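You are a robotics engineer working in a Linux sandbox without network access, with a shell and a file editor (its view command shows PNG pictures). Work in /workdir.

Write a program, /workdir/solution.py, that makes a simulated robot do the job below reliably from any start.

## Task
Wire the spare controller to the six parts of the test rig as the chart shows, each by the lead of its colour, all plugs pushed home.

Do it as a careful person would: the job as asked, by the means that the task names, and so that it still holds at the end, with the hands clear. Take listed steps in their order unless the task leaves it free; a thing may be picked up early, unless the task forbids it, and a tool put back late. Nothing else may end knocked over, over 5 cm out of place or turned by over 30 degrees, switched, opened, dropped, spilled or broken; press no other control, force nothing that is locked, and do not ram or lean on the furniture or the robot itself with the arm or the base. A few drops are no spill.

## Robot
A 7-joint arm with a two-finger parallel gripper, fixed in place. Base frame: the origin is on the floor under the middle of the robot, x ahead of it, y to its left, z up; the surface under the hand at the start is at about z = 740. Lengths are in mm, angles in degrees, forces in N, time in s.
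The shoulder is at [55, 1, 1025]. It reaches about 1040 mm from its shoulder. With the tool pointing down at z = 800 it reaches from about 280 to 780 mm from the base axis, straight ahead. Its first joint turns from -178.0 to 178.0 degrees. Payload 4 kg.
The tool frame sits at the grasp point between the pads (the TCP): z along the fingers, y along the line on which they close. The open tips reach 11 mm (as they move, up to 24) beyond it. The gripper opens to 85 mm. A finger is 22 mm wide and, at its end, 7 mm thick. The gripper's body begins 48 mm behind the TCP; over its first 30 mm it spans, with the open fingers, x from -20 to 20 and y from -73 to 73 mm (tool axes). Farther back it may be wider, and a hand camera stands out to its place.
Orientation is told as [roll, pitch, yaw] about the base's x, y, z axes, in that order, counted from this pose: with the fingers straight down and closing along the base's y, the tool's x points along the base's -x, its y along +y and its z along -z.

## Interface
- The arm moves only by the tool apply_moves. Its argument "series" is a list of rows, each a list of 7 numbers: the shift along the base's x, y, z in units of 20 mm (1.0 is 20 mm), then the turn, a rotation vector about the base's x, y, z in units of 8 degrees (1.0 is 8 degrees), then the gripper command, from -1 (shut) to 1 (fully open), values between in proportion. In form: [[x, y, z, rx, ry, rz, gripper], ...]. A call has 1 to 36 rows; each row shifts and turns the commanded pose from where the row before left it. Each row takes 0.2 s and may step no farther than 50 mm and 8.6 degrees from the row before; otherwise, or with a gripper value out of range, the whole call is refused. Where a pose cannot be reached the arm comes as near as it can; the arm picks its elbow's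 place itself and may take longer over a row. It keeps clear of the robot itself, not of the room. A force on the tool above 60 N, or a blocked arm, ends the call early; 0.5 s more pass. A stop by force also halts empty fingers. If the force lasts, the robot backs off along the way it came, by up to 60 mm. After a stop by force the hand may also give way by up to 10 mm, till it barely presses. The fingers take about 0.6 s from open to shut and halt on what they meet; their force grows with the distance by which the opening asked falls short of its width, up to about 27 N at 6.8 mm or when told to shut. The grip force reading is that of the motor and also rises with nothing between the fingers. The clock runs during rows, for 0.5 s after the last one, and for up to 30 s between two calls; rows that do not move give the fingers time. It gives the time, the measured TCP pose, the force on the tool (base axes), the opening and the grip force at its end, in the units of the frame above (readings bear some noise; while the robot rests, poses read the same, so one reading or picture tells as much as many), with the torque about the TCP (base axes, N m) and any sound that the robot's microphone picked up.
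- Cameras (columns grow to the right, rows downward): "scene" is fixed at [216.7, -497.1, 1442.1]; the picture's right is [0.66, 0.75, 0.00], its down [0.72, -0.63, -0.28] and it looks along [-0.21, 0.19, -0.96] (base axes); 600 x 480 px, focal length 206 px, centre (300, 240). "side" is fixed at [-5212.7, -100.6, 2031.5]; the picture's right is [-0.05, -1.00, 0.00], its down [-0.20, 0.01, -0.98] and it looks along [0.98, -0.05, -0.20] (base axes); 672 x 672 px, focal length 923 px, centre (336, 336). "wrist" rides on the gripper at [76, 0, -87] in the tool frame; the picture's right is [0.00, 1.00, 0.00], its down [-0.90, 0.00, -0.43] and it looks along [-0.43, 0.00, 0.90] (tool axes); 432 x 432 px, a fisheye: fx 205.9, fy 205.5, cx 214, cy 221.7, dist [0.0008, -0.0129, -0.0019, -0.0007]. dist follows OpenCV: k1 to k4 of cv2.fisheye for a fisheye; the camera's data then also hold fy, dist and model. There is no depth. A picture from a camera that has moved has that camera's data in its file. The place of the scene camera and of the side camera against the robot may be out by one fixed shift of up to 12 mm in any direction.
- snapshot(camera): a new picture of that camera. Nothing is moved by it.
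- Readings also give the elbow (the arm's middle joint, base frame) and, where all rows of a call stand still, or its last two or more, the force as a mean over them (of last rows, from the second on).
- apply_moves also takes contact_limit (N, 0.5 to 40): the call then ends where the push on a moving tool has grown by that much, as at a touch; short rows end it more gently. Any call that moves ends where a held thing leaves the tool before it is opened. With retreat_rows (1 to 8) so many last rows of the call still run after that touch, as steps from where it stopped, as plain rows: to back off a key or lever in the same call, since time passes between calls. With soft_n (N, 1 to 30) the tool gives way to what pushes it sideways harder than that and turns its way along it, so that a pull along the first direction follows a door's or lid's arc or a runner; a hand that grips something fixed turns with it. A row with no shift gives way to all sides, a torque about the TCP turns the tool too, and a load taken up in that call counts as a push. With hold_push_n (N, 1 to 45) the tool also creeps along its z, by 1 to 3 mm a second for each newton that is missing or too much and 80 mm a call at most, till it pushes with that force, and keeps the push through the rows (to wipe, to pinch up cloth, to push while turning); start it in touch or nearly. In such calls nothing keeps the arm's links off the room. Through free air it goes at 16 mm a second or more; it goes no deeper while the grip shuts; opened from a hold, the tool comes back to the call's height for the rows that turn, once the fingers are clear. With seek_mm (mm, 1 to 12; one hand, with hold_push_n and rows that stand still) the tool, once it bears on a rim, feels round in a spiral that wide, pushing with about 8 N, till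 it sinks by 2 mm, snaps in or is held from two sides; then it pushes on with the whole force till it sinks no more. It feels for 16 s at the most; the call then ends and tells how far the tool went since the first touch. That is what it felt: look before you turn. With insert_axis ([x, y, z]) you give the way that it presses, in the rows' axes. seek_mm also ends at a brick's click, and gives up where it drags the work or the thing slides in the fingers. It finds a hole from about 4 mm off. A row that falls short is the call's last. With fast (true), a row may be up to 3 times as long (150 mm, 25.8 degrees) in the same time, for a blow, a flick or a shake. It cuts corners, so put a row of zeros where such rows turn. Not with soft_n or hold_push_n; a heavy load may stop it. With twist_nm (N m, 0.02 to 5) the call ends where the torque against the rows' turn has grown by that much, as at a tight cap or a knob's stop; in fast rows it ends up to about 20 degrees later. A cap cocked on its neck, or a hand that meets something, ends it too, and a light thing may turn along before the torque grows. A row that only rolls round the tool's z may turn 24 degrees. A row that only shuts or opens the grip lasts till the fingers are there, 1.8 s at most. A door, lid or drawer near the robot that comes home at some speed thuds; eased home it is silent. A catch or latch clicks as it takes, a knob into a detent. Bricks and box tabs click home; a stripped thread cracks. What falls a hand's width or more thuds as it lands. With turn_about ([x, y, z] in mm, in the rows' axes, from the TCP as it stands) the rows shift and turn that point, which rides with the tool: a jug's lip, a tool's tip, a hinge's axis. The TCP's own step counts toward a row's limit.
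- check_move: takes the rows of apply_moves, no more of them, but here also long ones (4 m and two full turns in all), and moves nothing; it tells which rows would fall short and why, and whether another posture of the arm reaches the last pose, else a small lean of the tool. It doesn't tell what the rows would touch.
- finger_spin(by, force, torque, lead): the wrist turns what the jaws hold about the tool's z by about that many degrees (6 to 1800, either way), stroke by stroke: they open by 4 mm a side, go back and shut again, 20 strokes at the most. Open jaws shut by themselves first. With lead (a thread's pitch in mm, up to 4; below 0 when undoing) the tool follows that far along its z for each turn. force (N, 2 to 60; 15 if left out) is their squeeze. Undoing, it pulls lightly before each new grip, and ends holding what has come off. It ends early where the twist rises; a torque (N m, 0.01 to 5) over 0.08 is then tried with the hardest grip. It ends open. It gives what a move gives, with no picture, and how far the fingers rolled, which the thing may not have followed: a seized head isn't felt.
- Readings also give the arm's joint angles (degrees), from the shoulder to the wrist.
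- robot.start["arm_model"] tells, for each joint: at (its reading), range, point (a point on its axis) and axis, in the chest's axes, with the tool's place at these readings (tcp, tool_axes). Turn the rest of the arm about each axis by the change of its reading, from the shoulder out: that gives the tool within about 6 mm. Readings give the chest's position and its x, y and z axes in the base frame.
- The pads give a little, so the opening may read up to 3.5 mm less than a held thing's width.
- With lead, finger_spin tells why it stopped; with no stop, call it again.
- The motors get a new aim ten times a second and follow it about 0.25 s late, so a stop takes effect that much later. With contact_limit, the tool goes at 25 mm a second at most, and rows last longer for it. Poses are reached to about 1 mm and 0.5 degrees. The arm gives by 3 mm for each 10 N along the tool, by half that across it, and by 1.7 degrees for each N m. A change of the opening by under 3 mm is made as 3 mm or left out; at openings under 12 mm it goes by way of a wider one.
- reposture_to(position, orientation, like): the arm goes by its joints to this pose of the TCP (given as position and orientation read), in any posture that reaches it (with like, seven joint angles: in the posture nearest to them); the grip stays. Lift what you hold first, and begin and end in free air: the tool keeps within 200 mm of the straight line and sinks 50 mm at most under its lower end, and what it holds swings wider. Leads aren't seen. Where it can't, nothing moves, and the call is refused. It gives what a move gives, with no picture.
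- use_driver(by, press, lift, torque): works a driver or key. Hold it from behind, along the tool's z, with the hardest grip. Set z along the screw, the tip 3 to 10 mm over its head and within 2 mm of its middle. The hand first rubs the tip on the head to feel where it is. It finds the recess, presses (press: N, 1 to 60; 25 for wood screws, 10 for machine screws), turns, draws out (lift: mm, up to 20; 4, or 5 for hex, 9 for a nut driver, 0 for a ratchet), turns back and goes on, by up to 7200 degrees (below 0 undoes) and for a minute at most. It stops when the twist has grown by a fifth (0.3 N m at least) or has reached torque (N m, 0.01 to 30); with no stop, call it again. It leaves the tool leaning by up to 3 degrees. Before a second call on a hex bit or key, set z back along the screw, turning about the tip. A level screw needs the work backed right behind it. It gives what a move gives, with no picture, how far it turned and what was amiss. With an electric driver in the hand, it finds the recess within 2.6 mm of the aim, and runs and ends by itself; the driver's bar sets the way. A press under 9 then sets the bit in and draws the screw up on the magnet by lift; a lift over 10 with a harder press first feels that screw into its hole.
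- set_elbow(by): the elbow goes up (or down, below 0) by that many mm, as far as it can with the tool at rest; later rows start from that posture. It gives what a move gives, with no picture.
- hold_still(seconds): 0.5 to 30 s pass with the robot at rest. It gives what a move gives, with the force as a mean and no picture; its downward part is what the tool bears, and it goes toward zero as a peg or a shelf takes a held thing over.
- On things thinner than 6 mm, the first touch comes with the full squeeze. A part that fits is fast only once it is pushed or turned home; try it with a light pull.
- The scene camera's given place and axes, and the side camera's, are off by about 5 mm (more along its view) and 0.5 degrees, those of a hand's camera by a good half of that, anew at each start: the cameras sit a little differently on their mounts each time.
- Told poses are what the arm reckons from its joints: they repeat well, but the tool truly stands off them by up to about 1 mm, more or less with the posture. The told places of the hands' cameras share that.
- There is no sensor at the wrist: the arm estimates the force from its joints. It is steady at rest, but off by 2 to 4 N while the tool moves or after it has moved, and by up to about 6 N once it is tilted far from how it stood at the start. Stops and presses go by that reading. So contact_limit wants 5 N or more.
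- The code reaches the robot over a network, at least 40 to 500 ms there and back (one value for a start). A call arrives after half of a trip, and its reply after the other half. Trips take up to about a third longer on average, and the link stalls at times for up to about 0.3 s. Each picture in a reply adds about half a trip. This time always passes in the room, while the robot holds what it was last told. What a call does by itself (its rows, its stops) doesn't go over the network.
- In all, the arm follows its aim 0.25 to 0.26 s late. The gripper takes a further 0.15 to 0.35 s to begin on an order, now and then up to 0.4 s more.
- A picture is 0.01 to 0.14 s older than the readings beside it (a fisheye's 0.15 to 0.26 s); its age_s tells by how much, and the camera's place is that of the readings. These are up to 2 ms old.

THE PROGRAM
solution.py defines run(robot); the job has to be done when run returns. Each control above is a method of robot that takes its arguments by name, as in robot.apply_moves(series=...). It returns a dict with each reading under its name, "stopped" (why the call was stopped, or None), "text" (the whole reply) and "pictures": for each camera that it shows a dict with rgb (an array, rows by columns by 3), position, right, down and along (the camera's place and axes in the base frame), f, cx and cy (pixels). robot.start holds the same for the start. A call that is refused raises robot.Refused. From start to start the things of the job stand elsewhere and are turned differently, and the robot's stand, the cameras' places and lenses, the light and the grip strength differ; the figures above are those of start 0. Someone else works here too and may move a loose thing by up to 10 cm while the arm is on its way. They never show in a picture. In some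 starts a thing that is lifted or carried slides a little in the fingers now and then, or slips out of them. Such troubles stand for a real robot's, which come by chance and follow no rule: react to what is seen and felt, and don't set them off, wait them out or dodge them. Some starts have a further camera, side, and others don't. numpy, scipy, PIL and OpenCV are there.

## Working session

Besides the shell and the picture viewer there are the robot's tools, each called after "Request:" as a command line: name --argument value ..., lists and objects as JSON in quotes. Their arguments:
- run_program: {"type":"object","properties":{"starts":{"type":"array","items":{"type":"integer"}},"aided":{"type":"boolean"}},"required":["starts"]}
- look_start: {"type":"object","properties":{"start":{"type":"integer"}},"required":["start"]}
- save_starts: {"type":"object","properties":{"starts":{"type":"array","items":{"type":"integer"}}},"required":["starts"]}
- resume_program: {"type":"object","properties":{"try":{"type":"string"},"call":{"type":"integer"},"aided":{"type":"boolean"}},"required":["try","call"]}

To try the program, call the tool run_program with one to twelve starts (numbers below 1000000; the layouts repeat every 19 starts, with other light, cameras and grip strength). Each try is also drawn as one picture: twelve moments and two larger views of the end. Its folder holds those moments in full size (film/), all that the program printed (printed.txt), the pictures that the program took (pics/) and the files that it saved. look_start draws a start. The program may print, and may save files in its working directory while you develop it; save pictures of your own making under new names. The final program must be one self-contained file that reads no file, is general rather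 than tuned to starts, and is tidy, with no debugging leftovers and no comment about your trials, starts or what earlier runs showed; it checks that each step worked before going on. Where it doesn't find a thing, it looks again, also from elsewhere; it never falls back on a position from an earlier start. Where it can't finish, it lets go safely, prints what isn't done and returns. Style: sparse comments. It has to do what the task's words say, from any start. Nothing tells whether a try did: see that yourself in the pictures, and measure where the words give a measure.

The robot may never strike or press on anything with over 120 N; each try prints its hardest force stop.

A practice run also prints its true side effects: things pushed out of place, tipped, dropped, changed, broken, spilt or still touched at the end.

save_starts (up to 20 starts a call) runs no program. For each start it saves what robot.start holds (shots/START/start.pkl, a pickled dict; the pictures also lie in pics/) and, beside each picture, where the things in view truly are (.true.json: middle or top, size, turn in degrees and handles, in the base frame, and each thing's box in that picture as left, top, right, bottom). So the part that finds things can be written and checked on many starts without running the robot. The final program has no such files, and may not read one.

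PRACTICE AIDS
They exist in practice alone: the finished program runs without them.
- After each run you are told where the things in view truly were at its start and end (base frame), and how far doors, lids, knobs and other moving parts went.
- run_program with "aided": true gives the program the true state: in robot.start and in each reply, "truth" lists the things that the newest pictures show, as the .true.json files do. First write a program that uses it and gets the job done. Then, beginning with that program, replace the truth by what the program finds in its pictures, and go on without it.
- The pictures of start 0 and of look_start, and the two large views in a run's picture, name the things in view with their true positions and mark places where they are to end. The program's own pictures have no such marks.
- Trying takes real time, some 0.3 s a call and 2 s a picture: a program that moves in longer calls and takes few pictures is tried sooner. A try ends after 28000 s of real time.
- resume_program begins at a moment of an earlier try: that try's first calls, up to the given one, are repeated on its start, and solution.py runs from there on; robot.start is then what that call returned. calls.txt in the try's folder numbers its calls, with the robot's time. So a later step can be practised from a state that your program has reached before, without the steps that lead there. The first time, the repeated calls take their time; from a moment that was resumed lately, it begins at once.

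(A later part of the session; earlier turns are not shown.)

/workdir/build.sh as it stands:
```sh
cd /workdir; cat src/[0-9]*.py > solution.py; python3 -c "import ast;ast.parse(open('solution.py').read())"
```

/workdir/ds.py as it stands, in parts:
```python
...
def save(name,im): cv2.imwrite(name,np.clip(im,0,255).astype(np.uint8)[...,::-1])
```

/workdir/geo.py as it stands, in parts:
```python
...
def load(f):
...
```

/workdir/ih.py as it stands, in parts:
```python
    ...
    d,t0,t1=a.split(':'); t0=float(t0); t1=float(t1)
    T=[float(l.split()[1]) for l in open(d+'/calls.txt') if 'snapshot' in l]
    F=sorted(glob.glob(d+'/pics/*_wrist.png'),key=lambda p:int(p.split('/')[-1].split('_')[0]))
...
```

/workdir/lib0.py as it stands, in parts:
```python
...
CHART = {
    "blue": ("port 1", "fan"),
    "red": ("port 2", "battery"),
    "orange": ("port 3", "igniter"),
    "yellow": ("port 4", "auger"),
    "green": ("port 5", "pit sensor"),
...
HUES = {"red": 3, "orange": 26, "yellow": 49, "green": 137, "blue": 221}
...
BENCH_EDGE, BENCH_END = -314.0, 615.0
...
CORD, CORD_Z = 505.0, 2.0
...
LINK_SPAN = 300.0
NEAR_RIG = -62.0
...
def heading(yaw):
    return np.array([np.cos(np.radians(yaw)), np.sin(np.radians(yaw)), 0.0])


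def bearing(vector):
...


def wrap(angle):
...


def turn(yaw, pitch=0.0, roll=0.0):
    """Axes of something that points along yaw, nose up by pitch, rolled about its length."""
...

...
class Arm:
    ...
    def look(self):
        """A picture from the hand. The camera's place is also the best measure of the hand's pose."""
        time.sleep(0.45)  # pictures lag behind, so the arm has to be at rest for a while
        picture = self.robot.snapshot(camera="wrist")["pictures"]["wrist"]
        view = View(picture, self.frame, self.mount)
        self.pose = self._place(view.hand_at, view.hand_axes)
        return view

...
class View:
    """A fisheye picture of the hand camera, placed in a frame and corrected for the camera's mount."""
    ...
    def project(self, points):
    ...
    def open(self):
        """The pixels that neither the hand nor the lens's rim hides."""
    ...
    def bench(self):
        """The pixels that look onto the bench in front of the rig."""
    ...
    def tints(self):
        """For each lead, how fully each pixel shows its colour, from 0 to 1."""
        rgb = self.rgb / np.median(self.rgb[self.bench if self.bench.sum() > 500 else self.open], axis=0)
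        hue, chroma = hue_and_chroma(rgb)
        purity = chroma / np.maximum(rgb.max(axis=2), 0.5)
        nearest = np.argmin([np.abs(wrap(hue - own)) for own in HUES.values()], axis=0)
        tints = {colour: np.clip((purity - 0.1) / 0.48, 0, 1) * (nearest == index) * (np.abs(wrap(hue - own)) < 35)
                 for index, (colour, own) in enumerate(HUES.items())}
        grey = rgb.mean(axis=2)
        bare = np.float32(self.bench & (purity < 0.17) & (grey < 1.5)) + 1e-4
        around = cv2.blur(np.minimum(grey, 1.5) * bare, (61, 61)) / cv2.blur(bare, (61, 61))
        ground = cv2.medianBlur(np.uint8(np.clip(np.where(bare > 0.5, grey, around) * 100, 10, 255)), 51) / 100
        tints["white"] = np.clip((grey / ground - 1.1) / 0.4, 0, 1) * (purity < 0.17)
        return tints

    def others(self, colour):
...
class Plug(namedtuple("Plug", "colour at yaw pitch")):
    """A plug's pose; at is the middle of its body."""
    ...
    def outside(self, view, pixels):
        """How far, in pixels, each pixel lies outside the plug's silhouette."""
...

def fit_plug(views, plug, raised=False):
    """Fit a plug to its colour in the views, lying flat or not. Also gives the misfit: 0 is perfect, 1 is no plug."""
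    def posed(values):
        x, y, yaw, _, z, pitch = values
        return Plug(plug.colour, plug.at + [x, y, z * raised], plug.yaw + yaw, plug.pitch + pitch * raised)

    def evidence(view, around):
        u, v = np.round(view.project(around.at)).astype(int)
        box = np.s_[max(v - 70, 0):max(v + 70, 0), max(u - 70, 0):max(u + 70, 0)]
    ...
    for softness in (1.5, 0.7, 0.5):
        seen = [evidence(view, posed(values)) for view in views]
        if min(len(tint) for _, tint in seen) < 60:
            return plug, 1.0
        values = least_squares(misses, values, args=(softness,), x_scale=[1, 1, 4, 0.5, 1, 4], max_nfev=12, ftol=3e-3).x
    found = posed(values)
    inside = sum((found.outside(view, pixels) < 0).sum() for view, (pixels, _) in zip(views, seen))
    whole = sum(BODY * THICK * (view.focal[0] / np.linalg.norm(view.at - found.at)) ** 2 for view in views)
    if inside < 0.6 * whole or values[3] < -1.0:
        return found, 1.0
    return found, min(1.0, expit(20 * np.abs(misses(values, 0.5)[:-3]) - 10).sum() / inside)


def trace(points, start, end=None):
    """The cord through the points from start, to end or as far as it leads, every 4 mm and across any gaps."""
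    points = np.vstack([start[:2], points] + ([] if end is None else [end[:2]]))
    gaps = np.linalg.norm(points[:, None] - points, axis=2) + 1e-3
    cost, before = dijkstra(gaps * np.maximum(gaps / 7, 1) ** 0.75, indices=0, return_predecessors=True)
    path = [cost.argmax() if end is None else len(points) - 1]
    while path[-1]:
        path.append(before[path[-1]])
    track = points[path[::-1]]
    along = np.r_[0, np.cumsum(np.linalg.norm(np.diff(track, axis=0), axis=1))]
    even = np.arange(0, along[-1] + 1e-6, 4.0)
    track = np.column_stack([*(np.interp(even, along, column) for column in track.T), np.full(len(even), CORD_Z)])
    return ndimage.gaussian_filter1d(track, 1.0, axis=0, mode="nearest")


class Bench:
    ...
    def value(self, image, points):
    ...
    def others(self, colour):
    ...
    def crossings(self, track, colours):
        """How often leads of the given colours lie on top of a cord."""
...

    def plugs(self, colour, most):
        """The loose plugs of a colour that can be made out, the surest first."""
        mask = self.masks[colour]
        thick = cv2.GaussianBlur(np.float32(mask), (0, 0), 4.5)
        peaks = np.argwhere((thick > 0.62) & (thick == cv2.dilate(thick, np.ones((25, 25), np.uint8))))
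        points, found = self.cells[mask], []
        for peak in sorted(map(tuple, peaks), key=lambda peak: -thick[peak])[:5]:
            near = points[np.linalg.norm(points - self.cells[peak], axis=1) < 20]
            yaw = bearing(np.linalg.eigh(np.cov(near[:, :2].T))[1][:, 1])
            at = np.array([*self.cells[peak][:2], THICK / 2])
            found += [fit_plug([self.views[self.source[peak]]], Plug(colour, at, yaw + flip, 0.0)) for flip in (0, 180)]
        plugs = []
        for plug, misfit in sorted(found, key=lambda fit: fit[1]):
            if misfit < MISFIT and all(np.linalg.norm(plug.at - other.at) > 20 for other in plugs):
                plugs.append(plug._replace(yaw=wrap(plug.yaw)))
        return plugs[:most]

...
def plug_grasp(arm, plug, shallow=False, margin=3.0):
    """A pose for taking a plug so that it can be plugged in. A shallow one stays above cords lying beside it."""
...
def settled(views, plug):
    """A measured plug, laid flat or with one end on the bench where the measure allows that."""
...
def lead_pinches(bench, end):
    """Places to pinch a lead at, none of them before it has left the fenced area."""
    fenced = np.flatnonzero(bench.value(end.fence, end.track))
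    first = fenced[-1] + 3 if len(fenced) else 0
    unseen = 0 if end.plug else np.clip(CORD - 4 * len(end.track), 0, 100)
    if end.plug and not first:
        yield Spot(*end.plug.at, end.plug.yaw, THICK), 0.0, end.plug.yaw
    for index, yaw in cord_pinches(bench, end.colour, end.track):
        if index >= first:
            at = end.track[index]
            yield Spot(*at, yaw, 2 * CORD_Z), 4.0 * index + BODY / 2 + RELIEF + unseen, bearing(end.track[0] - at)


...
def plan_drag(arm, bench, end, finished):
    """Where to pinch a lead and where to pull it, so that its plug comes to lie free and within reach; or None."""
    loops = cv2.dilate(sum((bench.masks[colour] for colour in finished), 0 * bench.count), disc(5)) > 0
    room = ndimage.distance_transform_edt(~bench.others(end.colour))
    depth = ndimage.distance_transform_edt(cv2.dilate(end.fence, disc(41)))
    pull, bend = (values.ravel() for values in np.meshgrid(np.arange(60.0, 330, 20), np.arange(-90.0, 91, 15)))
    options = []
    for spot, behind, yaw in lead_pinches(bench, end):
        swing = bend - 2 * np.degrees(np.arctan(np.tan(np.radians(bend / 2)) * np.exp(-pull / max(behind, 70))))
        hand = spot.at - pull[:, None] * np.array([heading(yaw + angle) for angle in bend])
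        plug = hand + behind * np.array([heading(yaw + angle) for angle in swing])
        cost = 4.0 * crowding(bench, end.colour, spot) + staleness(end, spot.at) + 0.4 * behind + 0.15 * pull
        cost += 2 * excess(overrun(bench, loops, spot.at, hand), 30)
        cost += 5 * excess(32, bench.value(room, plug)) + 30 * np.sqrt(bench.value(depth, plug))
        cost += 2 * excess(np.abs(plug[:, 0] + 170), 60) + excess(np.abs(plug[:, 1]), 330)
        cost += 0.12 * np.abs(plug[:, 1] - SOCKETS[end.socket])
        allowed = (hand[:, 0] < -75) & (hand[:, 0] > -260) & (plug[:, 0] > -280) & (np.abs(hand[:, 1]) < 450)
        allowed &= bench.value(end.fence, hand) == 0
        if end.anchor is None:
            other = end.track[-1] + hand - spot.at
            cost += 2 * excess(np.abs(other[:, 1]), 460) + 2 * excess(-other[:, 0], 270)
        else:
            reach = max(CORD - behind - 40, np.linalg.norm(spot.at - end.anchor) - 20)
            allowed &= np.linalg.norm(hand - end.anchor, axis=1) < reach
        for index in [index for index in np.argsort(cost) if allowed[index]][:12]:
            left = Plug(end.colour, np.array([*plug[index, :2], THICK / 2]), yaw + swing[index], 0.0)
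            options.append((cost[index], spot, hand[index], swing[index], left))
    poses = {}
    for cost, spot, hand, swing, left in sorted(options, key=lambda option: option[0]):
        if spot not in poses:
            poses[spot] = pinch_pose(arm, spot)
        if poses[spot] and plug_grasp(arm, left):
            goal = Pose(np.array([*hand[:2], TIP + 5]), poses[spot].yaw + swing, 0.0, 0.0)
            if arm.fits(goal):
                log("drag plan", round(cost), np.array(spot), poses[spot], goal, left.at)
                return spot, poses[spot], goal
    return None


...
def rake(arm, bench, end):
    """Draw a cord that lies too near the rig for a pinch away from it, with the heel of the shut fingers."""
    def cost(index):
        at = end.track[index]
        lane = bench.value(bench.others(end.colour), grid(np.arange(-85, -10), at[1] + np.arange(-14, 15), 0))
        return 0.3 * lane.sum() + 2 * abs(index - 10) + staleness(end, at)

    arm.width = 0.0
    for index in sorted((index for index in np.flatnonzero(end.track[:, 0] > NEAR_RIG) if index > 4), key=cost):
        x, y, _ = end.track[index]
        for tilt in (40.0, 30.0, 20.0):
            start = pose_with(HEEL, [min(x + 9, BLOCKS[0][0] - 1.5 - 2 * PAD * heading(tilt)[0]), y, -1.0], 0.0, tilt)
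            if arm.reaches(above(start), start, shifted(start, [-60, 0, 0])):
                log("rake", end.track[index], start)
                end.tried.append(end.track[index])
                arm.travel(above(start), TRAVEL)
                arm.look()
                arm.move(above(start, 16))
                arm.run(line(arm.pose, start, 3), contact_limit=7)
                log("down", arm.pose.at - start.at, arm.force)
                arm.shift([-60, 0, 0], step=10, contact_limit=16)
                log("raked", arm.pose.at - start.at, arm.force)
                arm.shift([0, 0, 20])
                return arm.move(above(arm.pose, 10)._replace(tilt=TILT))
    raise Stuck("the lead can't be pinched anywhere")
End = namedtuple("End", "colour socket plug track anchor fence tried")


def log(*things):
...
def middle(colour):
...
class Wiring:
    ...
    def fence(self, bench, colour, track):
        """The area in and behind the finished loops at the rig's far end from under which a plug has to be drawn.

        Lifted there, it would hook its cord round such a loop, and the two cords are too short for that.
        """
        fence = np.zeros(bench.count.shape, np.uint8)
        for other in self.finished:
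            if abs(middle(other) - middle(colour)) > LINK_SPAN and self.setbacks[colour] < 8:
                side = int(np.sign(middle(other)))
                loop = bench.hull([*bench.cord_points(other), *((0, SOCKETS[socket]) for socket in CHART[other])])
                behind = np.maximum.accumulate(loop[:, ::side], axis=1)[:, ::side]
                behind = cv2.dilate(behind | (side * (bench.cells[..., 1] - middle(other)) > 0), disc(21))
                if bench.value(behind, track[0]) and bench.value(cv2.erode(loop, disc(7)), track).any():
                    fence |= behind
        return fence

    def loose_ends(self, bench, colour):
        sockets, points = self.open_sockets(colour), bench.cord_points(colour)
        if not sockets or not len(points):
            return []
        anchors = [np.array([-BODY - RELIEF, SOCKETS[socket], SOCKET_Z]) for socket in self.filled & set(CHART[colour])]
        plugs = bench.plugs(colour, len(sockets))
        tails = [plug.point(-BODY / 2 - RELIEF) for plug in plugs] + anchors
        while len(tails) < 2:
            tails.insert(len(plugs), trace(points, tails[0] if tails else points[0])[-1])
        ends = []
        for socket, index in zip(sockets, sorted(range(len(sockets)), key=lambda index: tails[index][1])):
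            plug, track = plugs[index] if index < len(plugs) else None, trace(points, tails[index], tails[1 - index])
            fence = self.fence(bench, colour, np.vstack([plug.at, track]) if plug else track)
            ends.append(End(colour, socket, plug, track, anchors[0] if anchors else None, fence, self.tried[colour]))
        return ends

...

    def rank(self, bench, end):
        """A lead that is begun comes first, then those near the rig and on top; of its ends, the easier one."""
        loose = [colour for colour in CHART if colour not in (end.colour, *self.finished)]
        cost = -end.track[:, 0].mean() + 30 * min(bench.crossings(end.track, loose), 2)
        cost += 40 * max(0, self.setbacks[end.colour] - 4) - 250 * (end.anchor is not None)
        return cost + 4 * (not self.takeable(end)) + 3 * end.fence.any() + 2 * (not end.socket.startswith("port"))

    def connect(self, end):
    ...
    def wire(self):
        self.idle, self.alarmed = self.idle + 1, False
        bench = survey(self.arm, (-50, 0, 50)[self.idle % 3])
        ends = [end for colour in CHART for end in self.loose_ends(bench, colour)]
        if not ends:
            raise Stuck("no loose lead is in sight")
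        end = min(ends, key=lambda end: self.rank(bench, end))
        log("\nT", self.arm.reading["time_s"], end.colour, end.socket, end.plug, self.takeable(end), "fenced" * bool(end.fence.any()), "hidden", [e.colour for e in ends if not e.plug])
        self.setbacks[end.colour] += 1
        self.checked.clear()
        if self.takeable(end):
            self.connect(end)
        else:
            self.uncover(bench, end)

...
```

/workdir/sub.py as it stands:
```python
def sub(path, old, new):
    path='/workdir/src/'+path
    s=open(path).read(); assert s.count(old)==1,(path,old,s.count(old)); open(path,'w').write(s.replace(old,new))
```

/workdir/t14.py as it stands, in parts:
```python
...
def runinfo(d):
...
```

View /workdir/v/a.png

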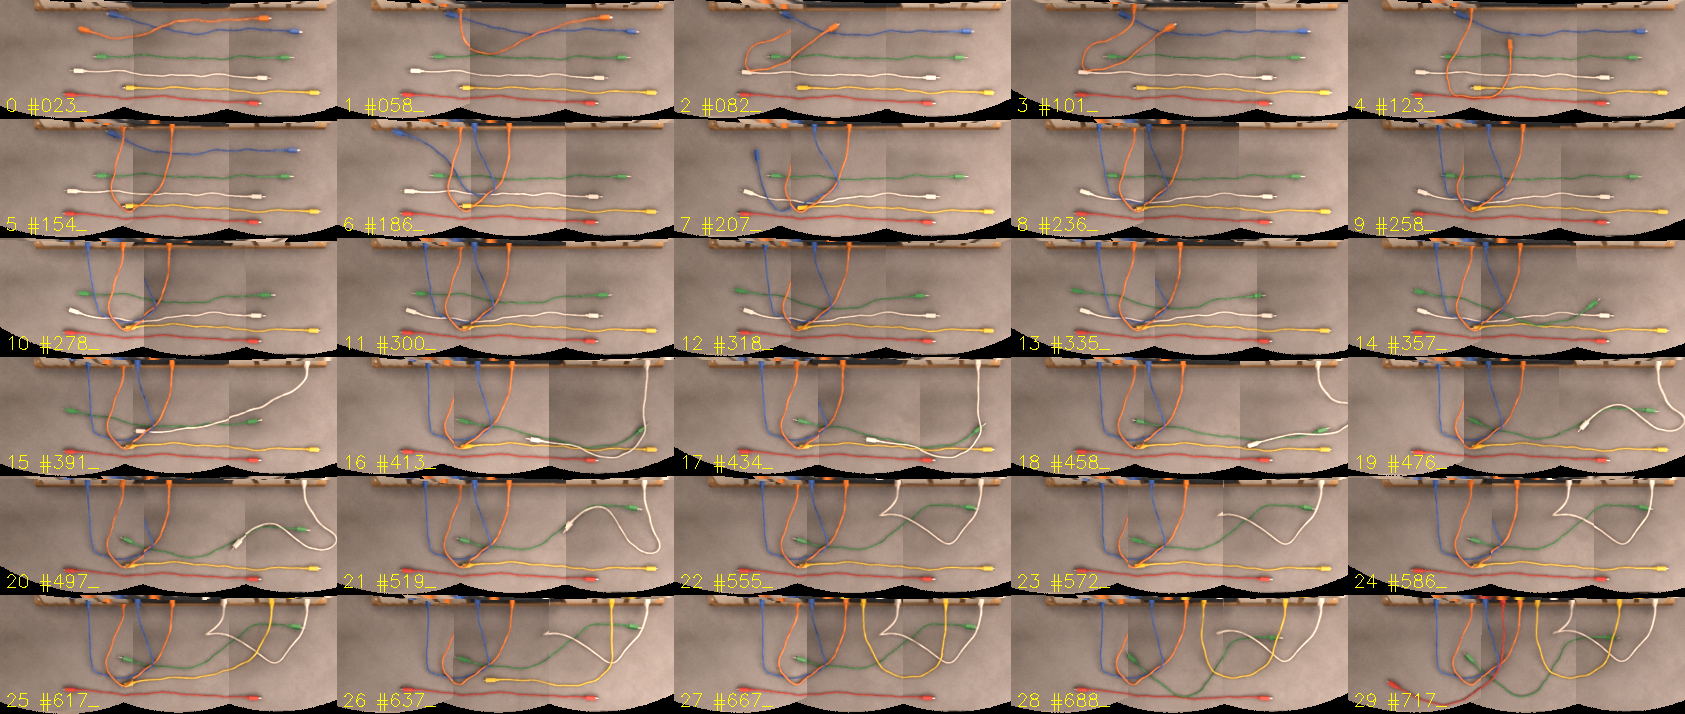

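```bash
cd /workdir; cat t20.py; cat ds.py; cat > nf.py <<'EOF'
import glob,re,sys
import numpy as np
for d in sorted(glob.glob('runs/02[1467]_*')+glob.glob('runs/03*')):
    try: t=open(d+'/log.txt').read()
    except: continue
    steps=[s for s in re.split(r'\nT ',t)[1:] if ' check ' not in s.split('\n')[0]]
    for i,s in enumerate(steps):
        if 'not to be seen' in s:
            L=[re.sub(r"[\s',]+",' ',l) for l in s.strip().split('\n')]
            print(d[5:],i,L[0][:70],'|',L[1][:60])
EOF
python3 nf.py
```

```text
"""offline: fence + plan on survey k of a run, with the filled sockets read from the log"""
import sys,lib0,time
from t14 import *
lib0.log=lambda *a:print('   ',*a)
class R:
    def __init__(s,n): s.start=pickle.load(open(f'shots/{n}/start.pkl','rb'))
def state(d,k):
    f,mount,files=runinfo(d)
    S=[p for p in files[5:] if abs(json.load(open(p))['position'][2]-1020)<6]
    import os; t=open(d+('/log.txt' if os.path.exists(d+'/log.txt') else '/printed.txt')).read()
    steps=[s for s in re.split(r'\nT ',t)[1:] if ' check ' not in s.split('\n')[0]]
    arm=Arm(R(int(d.split('start')[1])%19)); arm.use_frame(f); arm.mount=mount; arm.width=22
    job=Wiring(arm)
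    for s in steps[:k]:
        if 'hole' in s and 'TROUBLE' not in s: job.filled.add(re.search(r'hole (.*?) \d+\.',s)[1])
    return arm,job,Bench([View(pic(p[:-5]+'.png'),f,mount) for p in S[3*k:3*k+3]])
def draw(b,ends,plan=None):
    im=np.choose(b.source[...,None],[v.sample(b.cells) for v in b.views])*1.2
    im=np.ascontiguousarray(im,np.float32); P=lambda p:tuple(int(x) for x in b._index(p)[::-1])
    for e in ends:
        im[e.fence>0]*=[1,0.6,0.6]
        for p in e.track[::2]: cv2.circle(im,P(p),1,(0,255,255),-1)
        if e.plug: cv2.circle(im,P(e.plug.at),14,(0,255,255),1)
    if plan: cv2.arrowedLine(im,P(plan[0].at),P(plan[2].at),(255,0,255),2,tipLength=0.1)
    return im[::-1,::-1]
if __name__=='__main__':
    np.set_printoptions(precision=0,suppress=True,linewidth=200)
    ims=[]
    for a in sys.argv[1:]:
        d,k=a.split(':'); arm,job,b=state('runs/'+d,int(k)); t=time.time()
        ends=[e for c in CHART for e in job.loose_ends(b,c)]
        e=min(ends,key=lambda e:job.rank(b,e)); print(a,e.colour,e.socket,job.takeable(e),e.fence.any())
        plan=None if job.takeable(e) else plan_drag(arm,b,e,job.finished)
        print(round(time.time()-t,1)); ims.append(draw(b,[e],plan))
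    save('v/a.png',np.vstack(ims))
import glob, json, pickle, numpy as np, cv2
def pic(path):
    d=json.load(open(path[:-4]+'.json')); d['rgb']=cv2.imread(path)[...,::-1].copy(); return d
def rundir(n): return f'runs/012_start{n}' if n<10 else f'runs/013_start{n}'
def pics(d): return [pic(p) for p in sorted(glob.glob(d+'/pics/*_wrist.png'))]
def save(name,im): cv2.imwrite(name,np.clip(im,0,255).astype(np.uint8)[...,::-1])
021_start29 4 267.0 green pit sensor [ green [ -85.5 -490.2 6. ] -102.0 0.0] True hi |  close [ green [ -84.3 -490.6 6.9] -100.9 1.8] 1.0
024_start40 14 666.5 blue port 1 [ blue [-121.6 -110.4 6. ] -135.5 0.0] True hidden [ |  close [ blue [-117.1 -105.2 11.2] -133.4 -7.6] 1.0
024_start43 3 184.3 green pit sensor [ green [-124.2 -151.2 6. ] -125.4 0.0] True hi |  close [ green [-124.1 -152.1 6.1] -125.7 0.6] 1.0
026_start65 1 96.6 green pit sensor [ green [ -45.2 -462.4 6. ] -103.8 0.0] True hid |  close [ green [ -44.1 -461.8 6.7] -105.1 1.2] 0.15
026_start74 9 496.0 white meat probe [ white [-191.5 -452.2 6. ] -81.4 0.0] True hid |  close [ white [-191.1 -452.3 6.4] -82.3 2.1] 0.15
027_start78 14 679.9 blue port 1 [ blue [-186.4 -206.4 6. ] -96.2 0.0] False fenced h |  drag plan 638 [ -85.1 216.7 2. -120.6 4. ] [ [-85.1 216.7 2
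030_start101 15 866.7 orange igniter [ orange [-28.9 25.7 6. ] 5.3 0.0] True hidden [] |  close [ orange [-28.1 25.6 4.6] 6.5 3.4] 1.0
030_start101 17 957.8 orange igniter [ orange [-286.4 -177.3 6. ] -122.0 0.0] True hid |  close [ orange [-286.4 -177.1 11.4] -122.5 -1.3] 1.0
030_start101 19 1059.8 orange igniter [ orange [-301.1 -114.1 6. ] -155.4 0.0] True hi |  close [ orange [-292. -117.9 15.4] -153.9 -6.5] 1.0
030_start101 26 1499.9 orange port 3 [ orange [-308.2 -95.4 6. ] 157.4 0.0] True hidde |  close [ orange [-306.4 -84.8 12.4] 139.4 -6.4] 1.0
030_start102 4 222.2 green pit sensor [ green [ -74.6 -277.1 6. ] -98.4 0.0] True hid |  close [ green [ -74.3 -278.1 6.2] -99.0 2.0] 1.0
030_start102 6 276.1 green pit sensor [ green [ -74.7 -277.4 6. ] -97.0 0.0] True hid |  close [ green [ -74.3 -277.7 6.2] -97.6 2.3] 1.0
030_start107 8 375.3 green pit sensor [ green [-141.6 -311.9 6. ] -90.3 0.0] True hid |  close [ green [-141.1 -313.4 6.6] -90.8 1.2] 1.0
030_start107 10 444.2 green pit sensor [ green [-140.7 -256.4 6. ] -88.5 0.0] True hid |  close [ green [-140.2 -257.7 6.4] -89.1 1.2] 1.0
030_start107 12 513.2 green pit sensor [ green [-142.7 -198. 6. ] -86.4 0.0] True hidd |  close [ green [-142.4 -198.3 6.7] -87.2 1.1] 1.0
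030_start107 22 933.9 green pit sensor [ green [ -65. -346.1 6. ] -98.6 0.0] True hidd |  close [ green [ -64.7 -346.5 6.5] -99.7 0.3] 1.0
030_start109 6 277.8 green pit sensor [ green [-114.3 -262.7 6. ] -90.7 0.0] True hid |  close [ green [-114.1 -262.3 6.6] -91.6 1.8] 1.0
030_start128 7 311.3 green pit sensor [ green [-110.2 -337.9 6. ] -98.0 0.0] True hid |  close [ green [-109.1 -337.7 6.2] -98.3 1.0] 1.0
030_start128 9 381.4 green pit sensor [ green [-166.9 -288.5 6. ] -126.3 0.0] True hi |  close [ green [-166.1 -289. 6.5] -126.2 -1.2] 1.0
030_start97 15 683.7 green pit sensor [ green [-104. -351.3 6. ] -74.3 0.0] True hidd |  close [ green [-104.2 -350.6 6.6] -75.1 1.3] 1.0
```

```bash
cd /workdir; cat t14.py | head -40; cat > t30.py <<'EOF'
"""close fits of given steps: run:time"""
import sys,re,lib0
from t14 import *
src=open('lib0.py').read()
a=src.index('def fit_plug'); b=src.index('def trace(')
exec(src[a:b].replace("    if inside < 0.6","    print('   inside',round(inside/whole,2),'grow',round(values[3],2),[len(t) for _,t in seen])\n    if inside < 0.6"),lib0.__dict__)
def close_views(d,t0):
    f,mount,files=runinfo(d)
    calls=[l.split() for l in open(d+'/calls.txt')]
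    n=[int(c[0]) for c in calls if c[3]=='snapshot' and float(c[1])>t0+1][:3]
    num=lambda p:int(p.split('/')[-1].split('_')[0])
    F=[p for p in files if num(p)>=n[0]][:3]
    return [View(pic(p[:-5]+'.png'),f,mount) for p in F]
if __name__=='__main__':
    rows=[]
    for a in sys.argv[1:]:
        d,t0=a.split(':'); d='runs/'+d
        t=open(d+'/log.txt').read()
        m=re.search(r"T "+t0+r" (\w+) .*?'\[(.*?)\]', (\S+),",t)
        plug=Plug(m[1],np.array(m[2].split(),float),float(m[3]),0.0)
        V=close_views(d,float(t0))
        print(a); p,mis=lib0.fit_plug(V,plug,True); print(p,mis)
        row=[]
        for v in V:
            u,w=np.round(v.project(p.at)).astype(int)
            crop=lambda im:cv2.resize(cv2.getRectSubPix(np.float32(im),(90,90),(int(u),int(w))),None,fx=2.5,fy=2.5,interpolation=0)
            row+=[crop(v.rgb*1.4),np.dstack([crop(v.others(p.colour)*255),crop(v.tints[p.colour]*255),crop((np.abs(p.outside(v,v.pixels))<0.5)*255)])]
        rows.append(np.hstack(row))
    save('v/a.png',np.vstack(rows))
EOF
python3 t30.py 030_start107:375.3 030_start102:222.2 030_start128:311.3 030_start97:683.7 030_start109:277.8
```

```text
import re
from t10 import *
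def runinfo(d):
    import os; t=open(d+('/log.txt' if os.path.exists(d+'/log.txt') else '/printed.txt')).read()
    m=re.search(r'rig \[(.*?)\] (\S+) mount \[(.*?)\]',t)
    o=np.array(m[1].split(),float); f=Frame(o[0],o[1],float(m[2])); mount=np.array(m[3].split(),float)
    files=sorted(glob.glob(d+'/pics/*_wrist.json'),key=lambda p:int(p.split('/')[-1].split('_')[0]))
    return f,mount,files
def closeviews(d,at,yaw):
    f,mount,files=runinfo(d); out=[]
    for p in files:
        j=json.load(open(p)); c=f.from_base(j['position'])
        if 135<c[2]<165 and np.linalg.norm(c[:2]-(np.array(at)-105*heading(yaw)[:2]))<80: out.append((p,View(pic(p[:-5]+'.png'),f,mount)))
    return out
if __name__=='__main__':
  rows=[]
  for d,at,yaw in [('runs/014_start10',(-157,-327),-128),('runs/014_start11',(-283,-328),-50),('runs/014_start11',(-210,308),77),('runs/014_start3',(-175,-325),-92)]:
    r=[]
    for p,v in closeviews(d,at,yaw)[:3]:
        u,w=np.round(v.project([*at,6])).astype(int)
        for im in (v.rgb*1.2,np.dstack([v.tints['white']*255]*3)): r.append(cv2.resize(np.float32(im[w-35:w+25,u-25:u+25]),None,fx=5,fy=5,interpolation=cv2.INTER_CUBIC))
    while len(r)<6: r.append(r[0]*0)
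    rows.append(np.hstack(r))
  save('v/a.png',np.vstack(rows))
030_start107:375.3
Plug(colour='green', at=array([-141.6, -311.9,    6. ]), yaw=-90.3, pitch=0.0) 1.0
030_start102:222.2
Plug(colour='green', at=array([ -74.6, -277.1,    6. ]), yaw=-98.4, pitch=0.0) 1.0
030_start128:311.3
Plug(colour='green', at=array([-110.2, -337.9,    6. ]), yaw=-98.0, pitch=0.0) 1.0
030_start97:683.7
Plug(colour='green', at=array([-104. , -351.3,    6. ]), yaw=-74.3, pitch=0.0) 1.0
030_start109:277.8
Plug(colour='green', at=array([-114.3, -262.7,    6. ]), yaw=-90.7, pitch=0.0) 1.0
```

View /workdir/v/a.png

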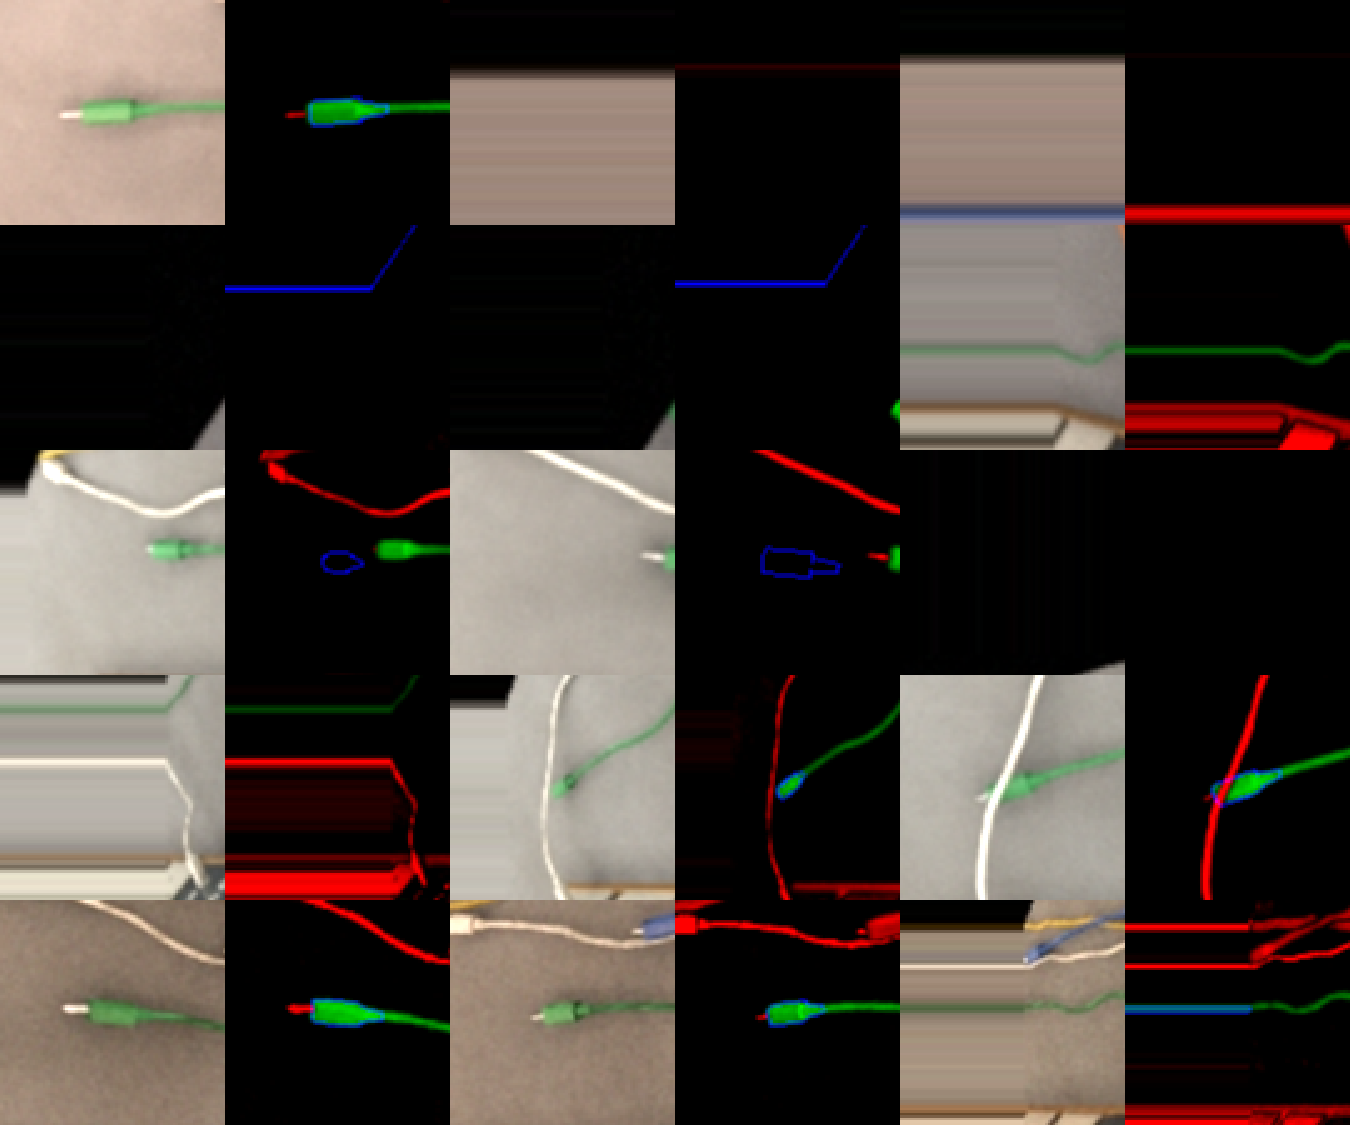

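```bash
cd /workdir; sed -i 's/V=close_views(d,float(t0))/V=[v for _,v in closeviews(d,plug.at[:2],plug.yaw)][:3]/' t30.py; sed -i 's/        rows.append(np.hstack(row))/        while len(row)<6: row.append(row[0]*0)\n        rows.append(np.hstack(row))/' t30.py; python3 t30.py 030_start107:375.3 030_start102:222.2 030_start128:311.3 030_start97:683.7 030_start109:277.8
```

```text
030_start107:375.3
   inside 1.41 grow -1.24 [1741, 1542, 1357]
Plug(colour='green', at=array([-140.83106322, -312.82141855,    7.10347893]), yaw=np.float64(-90.49719535911731), pitch=np.float64(1.147645451651815)) 1.0
030_start102:222.2
   inside 1.31 grow -1.09 [1274, 1315, 1311]
Plug(colour='green', at=array([ -74.30288712, -278.07638097,    6.10693852]), yaw=np.float64(-98.96727123270057), pitch=np.float64(1.9818594253297834)) 1.0
030_start128:311.3
   inside 1.34 grow -1.08 [1406, 1377, 1540]
Plug(colour='green', at=array([-109.10617859, -337.70610959,    6.16945091]), yaw=np.float64(-98.26781770566936), pitch=np.float64(1.0222408821549671)) 1.0
030_start97:683.7
   inside 1.39 grow -6.43 [1958, 1152, 1312]
Plug(colour='green', at=array([-103.8750487 , -351.30971371,    0.90581934]), yaw=np.float64(-51.28528533623288), pitch=np.float64(13.803740977982569)) 1.0
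030_start109:277.8
   inside 1.36 grow -1.06 [1404, 1383, 1498]
Plug(colour='green', at=array([-114.16963238, -262.33326132,    6.59799916]), yaw=np.float64(-91.52243457797036), pitch=np.float64(1.801075113109778)) 1.0
```

View /workdir/v/a.png

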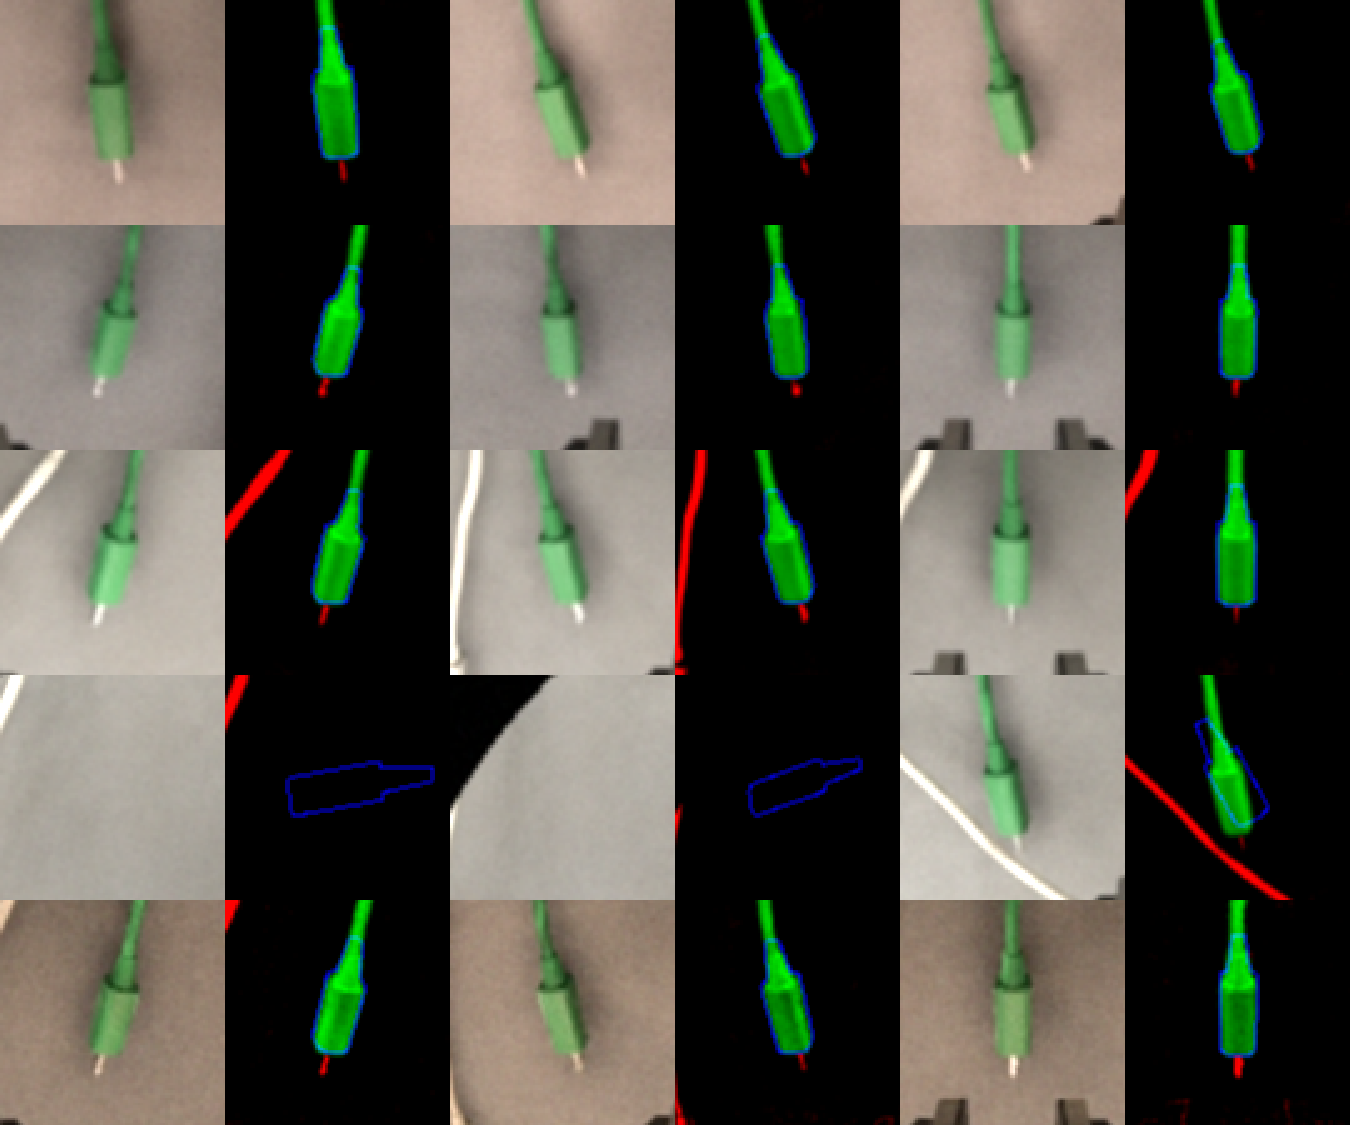

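```bash
cd /workdir; cat > t31.py <<'EOF'
import sys,re,lib0
from t14 import *
from collections import defaultdict
def steps(d):
    t=open(d+'/log.txt').read(); f,mount,files=runinfo(d)
    J=[json.load(open(p)) for p in files]
    Z=[j['position'][2] for j in J]
    ends=[i for i in range(5,len(J)) if abs(Z[i]-1020)<6 and (i+1==len(J) or abs(Z[i+1]-1020)>=6)]
    S=[s for s in re.split(r'\nT ',t)[1:] if ' check ' not in s.split('\n')[0]]
    if len(S)!=len(ends): return
    for s,e in zip(S,ends):
        m=re.match(r"(\S+) (\w+) .*?'\[(.*?)\]', (\S+),",s)
        if m and '\n   close' in s:
            plug=Plug(m[2],np.array(m[3].split(),float),float(m[4]),0.0)
            F=[p for p,j in list(zip(files,J))[e+1:e+4] if 130<j['position'][2]-740<175]
            yield m[1],plug,[pic(p[:-5]+'.png') for p in F],f,mount,s
if __name__=='__main__':
    R=defaultdict(list)
    for d in sorted(glob.glob('runs/030*')+glob.glob('runs/027*')):
        for t0,plug,P,f,mount,s in steps(d):
            m=re.search(r"close \['\w+', '\[(.*?)\]', (\S+), (\S+)\]",s)
            p=Plug(plug.colour,np.array(m[1].split(),float),float(m[2]),float(m[3]))
            if len(P)<2: continue
            v=View(P[-1],f,mount); ins=(p.outside(v,v.pixels)<-2)&(v.others(p.colour)<0.3)
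            if ins.sum()>100: R[p.colour].append(np.percentile(v.tints[p.colour][ins],30))
    for c in R: print(c,len(R[c]),np.percentile(R[c],[0,5,25,50,75,100]).round(2))
EOF
time python3 t31.py
```

```text
green 61 [0.54 0.57 0.61 0.76 0.87 1.  ]
blue 52 [0.77 0.79 0.88 1.   1.   1.  ]
orange 63 [0. 1. 1. 1. 1. 1.]
yellow 59 [1. 1. 1. 1. 1. 1.]
white 61 [1. 1. 1. 1. 1. 1.]
red 52 [0.77 0.81 0.88 1.   1.   1.  ]
real	0m53.464s
user	0m45.077s
sys	0m3.397s
```

```bash
cd /workdir; cp lib0.py libold.py; python3 - <<'EOF'
from sub import sub
sub('20_view.py','''        tints = {colour: np.clip((purity - 0.1) / 0.48, 0, 1) * (nearest == index) * (np.abs(wrap(hue - own)) < 35)
                 for index, (colour, own) in enumerate(HUES.items())}
''','''        tints = {}
        for index, (colour, own) in enumerate(HUES.items()):
            fullness = np.interp(purity, [0.1, 0.46 if colour == "green" else 0.58], [0, 1])  # green is the palest
            tints[colour] = fullness * (nearest == index) * (np.abs(wrap(hue - own)) < 35)
''')
EOF
sh build.sh; cp solution.py lib0.py; cat > t32.py <<'EOF'
from t31 import *
import libold
np.set_printoptions(precision=2,suppress=True,linewidth=200)
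for L in (lib0,libold):
    src=open(L.__file__).read(); a=src.index('def fit_plug'); b=src.index('def trace(')
    exec(src[a:b].replace("    if inside < 0.6","    GROW.append(values[3])\n    if inside < 0.6"),L.__dict__); L.GROW=[]
out=[]
for d in sorted(glob.glob('runs/030*')+glob.glob('runs/027*')):
    for t0,plug,P,f,mount,s in steps(d):
        if plug.colour!='green' or len(P)<2: continue
        r=[]
        for L in (libold,lib0):
            V=[L.View(p,f,mount) for p in P]
            p,mis=L.fit_plug(V,L.Plug(*plug),True); g=L.GROW[-1]
            q=L.settled(V,p)
            r.append((q,mis,g,p.pitch))
        dd=(r[1][0].at-r[0][0].at)@turn(plug.yaw)
        out.append([r[0][1],r[1][1],r[0][2],r[1][2],*dd,r[1][0].yaw-r[0][0].yaw,r[0][3],r[1][3]])
out=np.array(out)
print('mis old,new grow old,new dxyz dyaw pitch old,new')
for q in (0,5,25,50,75,95,100): print(q,np.percentile(out,q,axis=0))
EOF
time python3 t32.py
```

```text
mis old,new grow old,new dxyz dyaw pitch old,new
0 [  0.     0.    -1.13  -0.57   0.04  -0.1    0.    -0.18 -12.03 -12.24]
5 [ 0.    0.   -1.08 -0.54  0.07 -0.04  0.   -0.12 -1.21 -1.12]
25 [ 0.    0.   -0.84 -0.38  0.11 -0.01  0.   -0.05  0.81  0.64]
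50 [ 0.02  0.   -0.63 -0.2   0.17  0.01  0.   -0.01  1.27  1.22]
75 [ 0.05  0.01 -0.49 -0.05  0.3   0.02  0.    0.05  1.85  1.62]
95 [ 1.    0.02 -0.36  0.05  0.4   0.05  0.    0.13  2.3   2.07]
100 [1.   0.09 0.01 0.41 0.52 0.07 0.05 0.24 3.06 3.12]
real	1m20.971s
user	1m38.017s
sys	0m1.182s
```

```bash
cd /workdir; python3 - <<'EOF'
from sub import sub
sub('90_run.py','''End = namedtuple("End", "colour socket plug track anchor fence tried")
''','''class End(namedtuple("End", "colour socket plug track anchor fence tried")):
    """A loose end of a lead. Its track begins at the plug, or where the cord is lost from sight."""

    @property
    def hangs(self):
        """Whether the cord runs out over the bench's edge."""
        x = self.track[:10, 0]
        return bool(not self.plug and x[0] < BENCH_EDGE + 40 and x[-1] - x[0] > 12)
''')
sub('90_run.py','''            if abs(middle(other) - middle(colour)) > LINK_SPAN and self.setbacks[colour] < 8:
''','''            span = max(abs(middle(other) - middle(colour)), abs(track[0, 1] - middle(colour)))
            if middle(other) * middle(colour) < 0 and span > LINK_SPAN and self.setbacks[colour] < 8:
''')
sub('90_run.py','''        plugs = bench.plugs(colour, len(sockets))
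''','''        plugs = [plug for plug in bench.plugs(colour) if all(np.hypot(*(plug.at - at)[:2]) > 55 for at in anchors)]
        plugs = plugs[:len(sockets)]
''')
sub('40_leads.py','''    def plugs(self, colour, most):
        """The loose plugs of a colour''','''    def plugs(self, colour):
        """The plugs of a colour''')
sub('40_leads.py','''        return plugs[:most]''','''        return plugs''')
sub('90_run.py','''    def rank(self, bench, end):
        """A lead that is begun comes first, then those near the rig and on top; of its ends, the easier one."""
        loose = [colour for colour in CHART if colour not in (end.colour, *self.finished)]
        cost = -end.track[:, 0].mean() + 30 * min(bench.crossings(end.track, loose), 2)
        cost += 40 * max(0, self.setbacks[end.colour] - 4) - 250 * (end.anchor is not None)
        return cost + 4 * (not self.takeable(end)) + 3 * end.fence.any() + 2 * (not end.socket.startswith("port"))
''','''    def choose(self, bench, ends):
        """A lead that might fall comes first, then one that is begun, then those near the rig and on top."""
        def rank(end):
            loose = [colour for colour in CHART if colour not in (end.colour, *self.finished)]
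            takeable = self.takeable(end)
            cost = -end.track[:, 0].mean() + 30 * min(bench.crossings(end.track, loose), 2)
            cost += 40 * max(0, self.setbacks[end.colour] - 4 - 2 * takeable) - 250 * (end.anchor is not None)
            cost -= 500 * any(other.hangs for other in ends if other.colour == end.colour) + 20 * end.hangs
            return cost + 4 * (not takeable) + 3 * end.fence.any() + 2 * (not end.socket.startswith("port"))

        return min(ends, key=rank)
''')
sub('90_run.py','''        end = min(ends, key=lambda end: self.rank(bench, end))
''','''        end = self.choose(bench, ends)
''')
sub('90_run.py','''"hidden", [e.colour for e in ends if not e.plug])''','''"hidden", [e.colour + " HANGS" * e.hangs for e in ends if not e.plug])''')
sub('60_drag.py','''np.clip(CORD - 4 * len(end.track), 0, 100)''','''np.clip(CORD - 4 * len(end.track), 0, 250 if end.hangs else 100)''')
sub('60_drag.py','''        swing = bend - 2 * np.degrees(np.arctan(np.tan(np.radians(bend / 2)) * np.exp(-pull / max(behind, 70))))
        hand = spot.at - pull[:, None] * np.array([heading(yaw + angle) for angle in bend])
''','''        hand = spot.at - pull[:, None] * np.array([heading(yaw + angle) for angle in bend])
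        if end.hangs:
            swing = wrap(bearing((end.track[0] - hand).T) - yaw)
        else:
            swing = bend - 2 * np.degrees(np.arctan(np.tan(np.radians(bend / 2)) * np.exp(-pull / max(behind, 70))))
''')
sub('60_drag.py','''        allowed = (hand[:, 0] < -75) & (hand[:, 0] > -260) & (plug[:, 0] > -280) & (np.abs(hand[:, 1]) < 450)
        allowed &= bench.value(end.fence, hand) == 0
''','''        allowed = (hand[:, 0] < -75) & (hand[:, 0] > -260) & (np.abs(hand[:, 1]) < 450)
        allowed &= ((plug[:, 0] > -280) | end.hangs) & (bench.value(end.fence, hand) == 0)
''')
sub('60_drag.py','''        if poses[spot] and plug_grasp(arm, left):''','''        if poses[spot] and (end.hangs or plug_grasp(arm, left)):''')
sub('60_drag.py','''    arm.width = 0.0
    for index in sorted((index for index in np.flatnonzero(end.track[:, 0] > NEAR_RIG) if index > 4), key=cost):
''','''    arm.width = 0.0
    last = len(end.track) - (0 if end.anchor is None else 35)
    for index in sorted((index for index in range(5, last) if end.track[index, 0] > NEAR_RIG), key=cost):
''')
EOF
sed -i 's/e=min(ends,key=lambda e:job.rank(b,e)); print(a,e.colour,e.socket,job.takeable(e),e.fence.any())/e=job.choose(b,ends); print(a,e.colour,e.socket,job.takeable(e),e.fence.any(),e.hangs,len(e.track))/' t20.py
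python3 - <<'EOF'
s=open('/workdir/t20.py').read()
s=s.replace("""        if 'hole' in s and 'TROUBLE' not in s: job.filled.add(re.search(r'hole (.*?) \\d+\\.',s)[1])
""","""        if 'hole' in s and 'TROUBLE' not in s: job.filled.add(re.search(r'hole (.*?) \\d+\\.',s)[1])
    for s in re.split(r'\\nT ',t[:t.index(steps[k])])[1:]:
        if ' check ' in s.split('\\n')[0] and 'shut to 0' in s: job.filled.discard(s.split('\\n')[0].split(' check ')[1])
        elif 'hole' in s and 'TROUBLE' not in s: job.filled.add(re.search(r'hole (.*?) \\d+\\.',s)[1])
""").replace("save('v/a.png',np.vstack(ims))","""ims+=[ims[0]*0]*(len(ims)%2)
    save('v/a.png',cv2.resize(np.vstack([np.hstack(ims[i:i+2]) for i in range(0,len(ims),2)]),None,fx=0.65,fy=0.65,interpolation=cv2.INTER_AREA))""")
open('/workdir/t20.py','w').write(s)
EOF
sh build.sh; cp solution.py lib0.py; python3 t20.py 030_start109:12 030_start109:14 030_start109:16 030_start109:19 030_start101:14 030_start101:15 030_start101:17 030_start101:18 030_start101:21 030_start101:22 030_start101:23 030_start101:39
```

```text
030_start109:12 orange port 3 False False True 125
    drag plan 77 [-238. -181.    2. -161.    4.] Pose(at=array([-239., -177.,   26.]), yaw=np.float64(18.690416805482243), tilt=0.0, roll=-8.0) Pose(at=array([-143., -108.,   29.]), yaw=np.float64(28.65101141525787), tilt=0.0, roll=0.0) [-222. -158.    6.]
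2.3
030_start109:14 orange port 3 False False True 92
    drag plan 336 [-129. -155.    2. -117.    4.] Pose(at=array([-129., -155.,   25.]), yaw=np.float64(-116.89803029015697), tilt=0.0, roll=0.0) Pose(at=array([-135.,  145.,   29.]), yaw=np.float64(-80.72971326337328), tilt=0.0, roll=0.0) [-284. -211.    6.]
2.1
030_start109:16 white port 6 True False False 127
2.1
030_start109:19 green port 5 True False False 128
1.8
030_start101:14 green port 5 False True False 128
    drag plan 538 [-151.  -25.    2.   73.    4.] Pose(at=array([-151.,  -25.,   25.]), yaw=np.float64(72.738434215719), tilt=0.0, roll=0.0) Pose(at=array([-111., -323.,   29.]), yaw=np.float64(82.39964686268364), tilt=0.0, roll=0.0) [-123.  -34.    6.]
1.4
030_start101:15 orange igniter False False False 121
    drag plan 230 [-182.  -23.    2. -177.    4.] Pose(at=array([-182.,  -23.,   25.]), yaw=np.float64(-177.30445022604567), tilt=0.0, roll=0.0) Pose(at=array([-105.,  -45.,   29.]), yaw=np.float64(-167.29127382359349), tilt=0.0, roll=0.0) [-258.  296.    6.]
1.6
030_start101:17 orange igniter True False False 90
1.6
030_start101:18 orange igniter False False False 132
    drag plan 231 [-173.  -44.    2.  178.    4.] Pose(at=array([-173.,  -44.,   25.]), yaw=np.float64(-182.36211140964292), tilt=0.0, roll=0.0) Pose(at=array([-95., -22.,  29.]), yaw=np.float64(-169.19362258028616), tilt=0.0, roll=0.0) [-261.  280.    6.]
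1.8
030_start101:21 orange igniter False False False 151
    drag plan 476 [-187.  -55.    2. -176.    4.] Pose(at=array([-187.,  -55.,   25.]), yaw=np.float64(-176.27950993536146), tilt=0.0, roll=0.0) Pose(at=array([-119.,  -98.,   29.]), yaw=np.float64(-169.03121821764208), tilt=0.0, roll=0.0) [-260.  295.    6.]
1.4
030_start101:22 orange igniter False False True 89
1.5
030_start101:23 orange igniter True False False 87
1.4
030_start101:39 orange port 3 False False True 91
    drag plan 186 [-292.   16.    2. -174.    4.] Pose(at=array([-292.,   16.,   25.]), yaw=np.float64(-174.14180259777316), tilt=0.0, roll=0.0) Pose(at=array([-94., 112.,  29.]), yaw=np.float64(-160.04054631882286), tilt=0.0, roll=0.0) [-259.   35.    6.]
0.3
```

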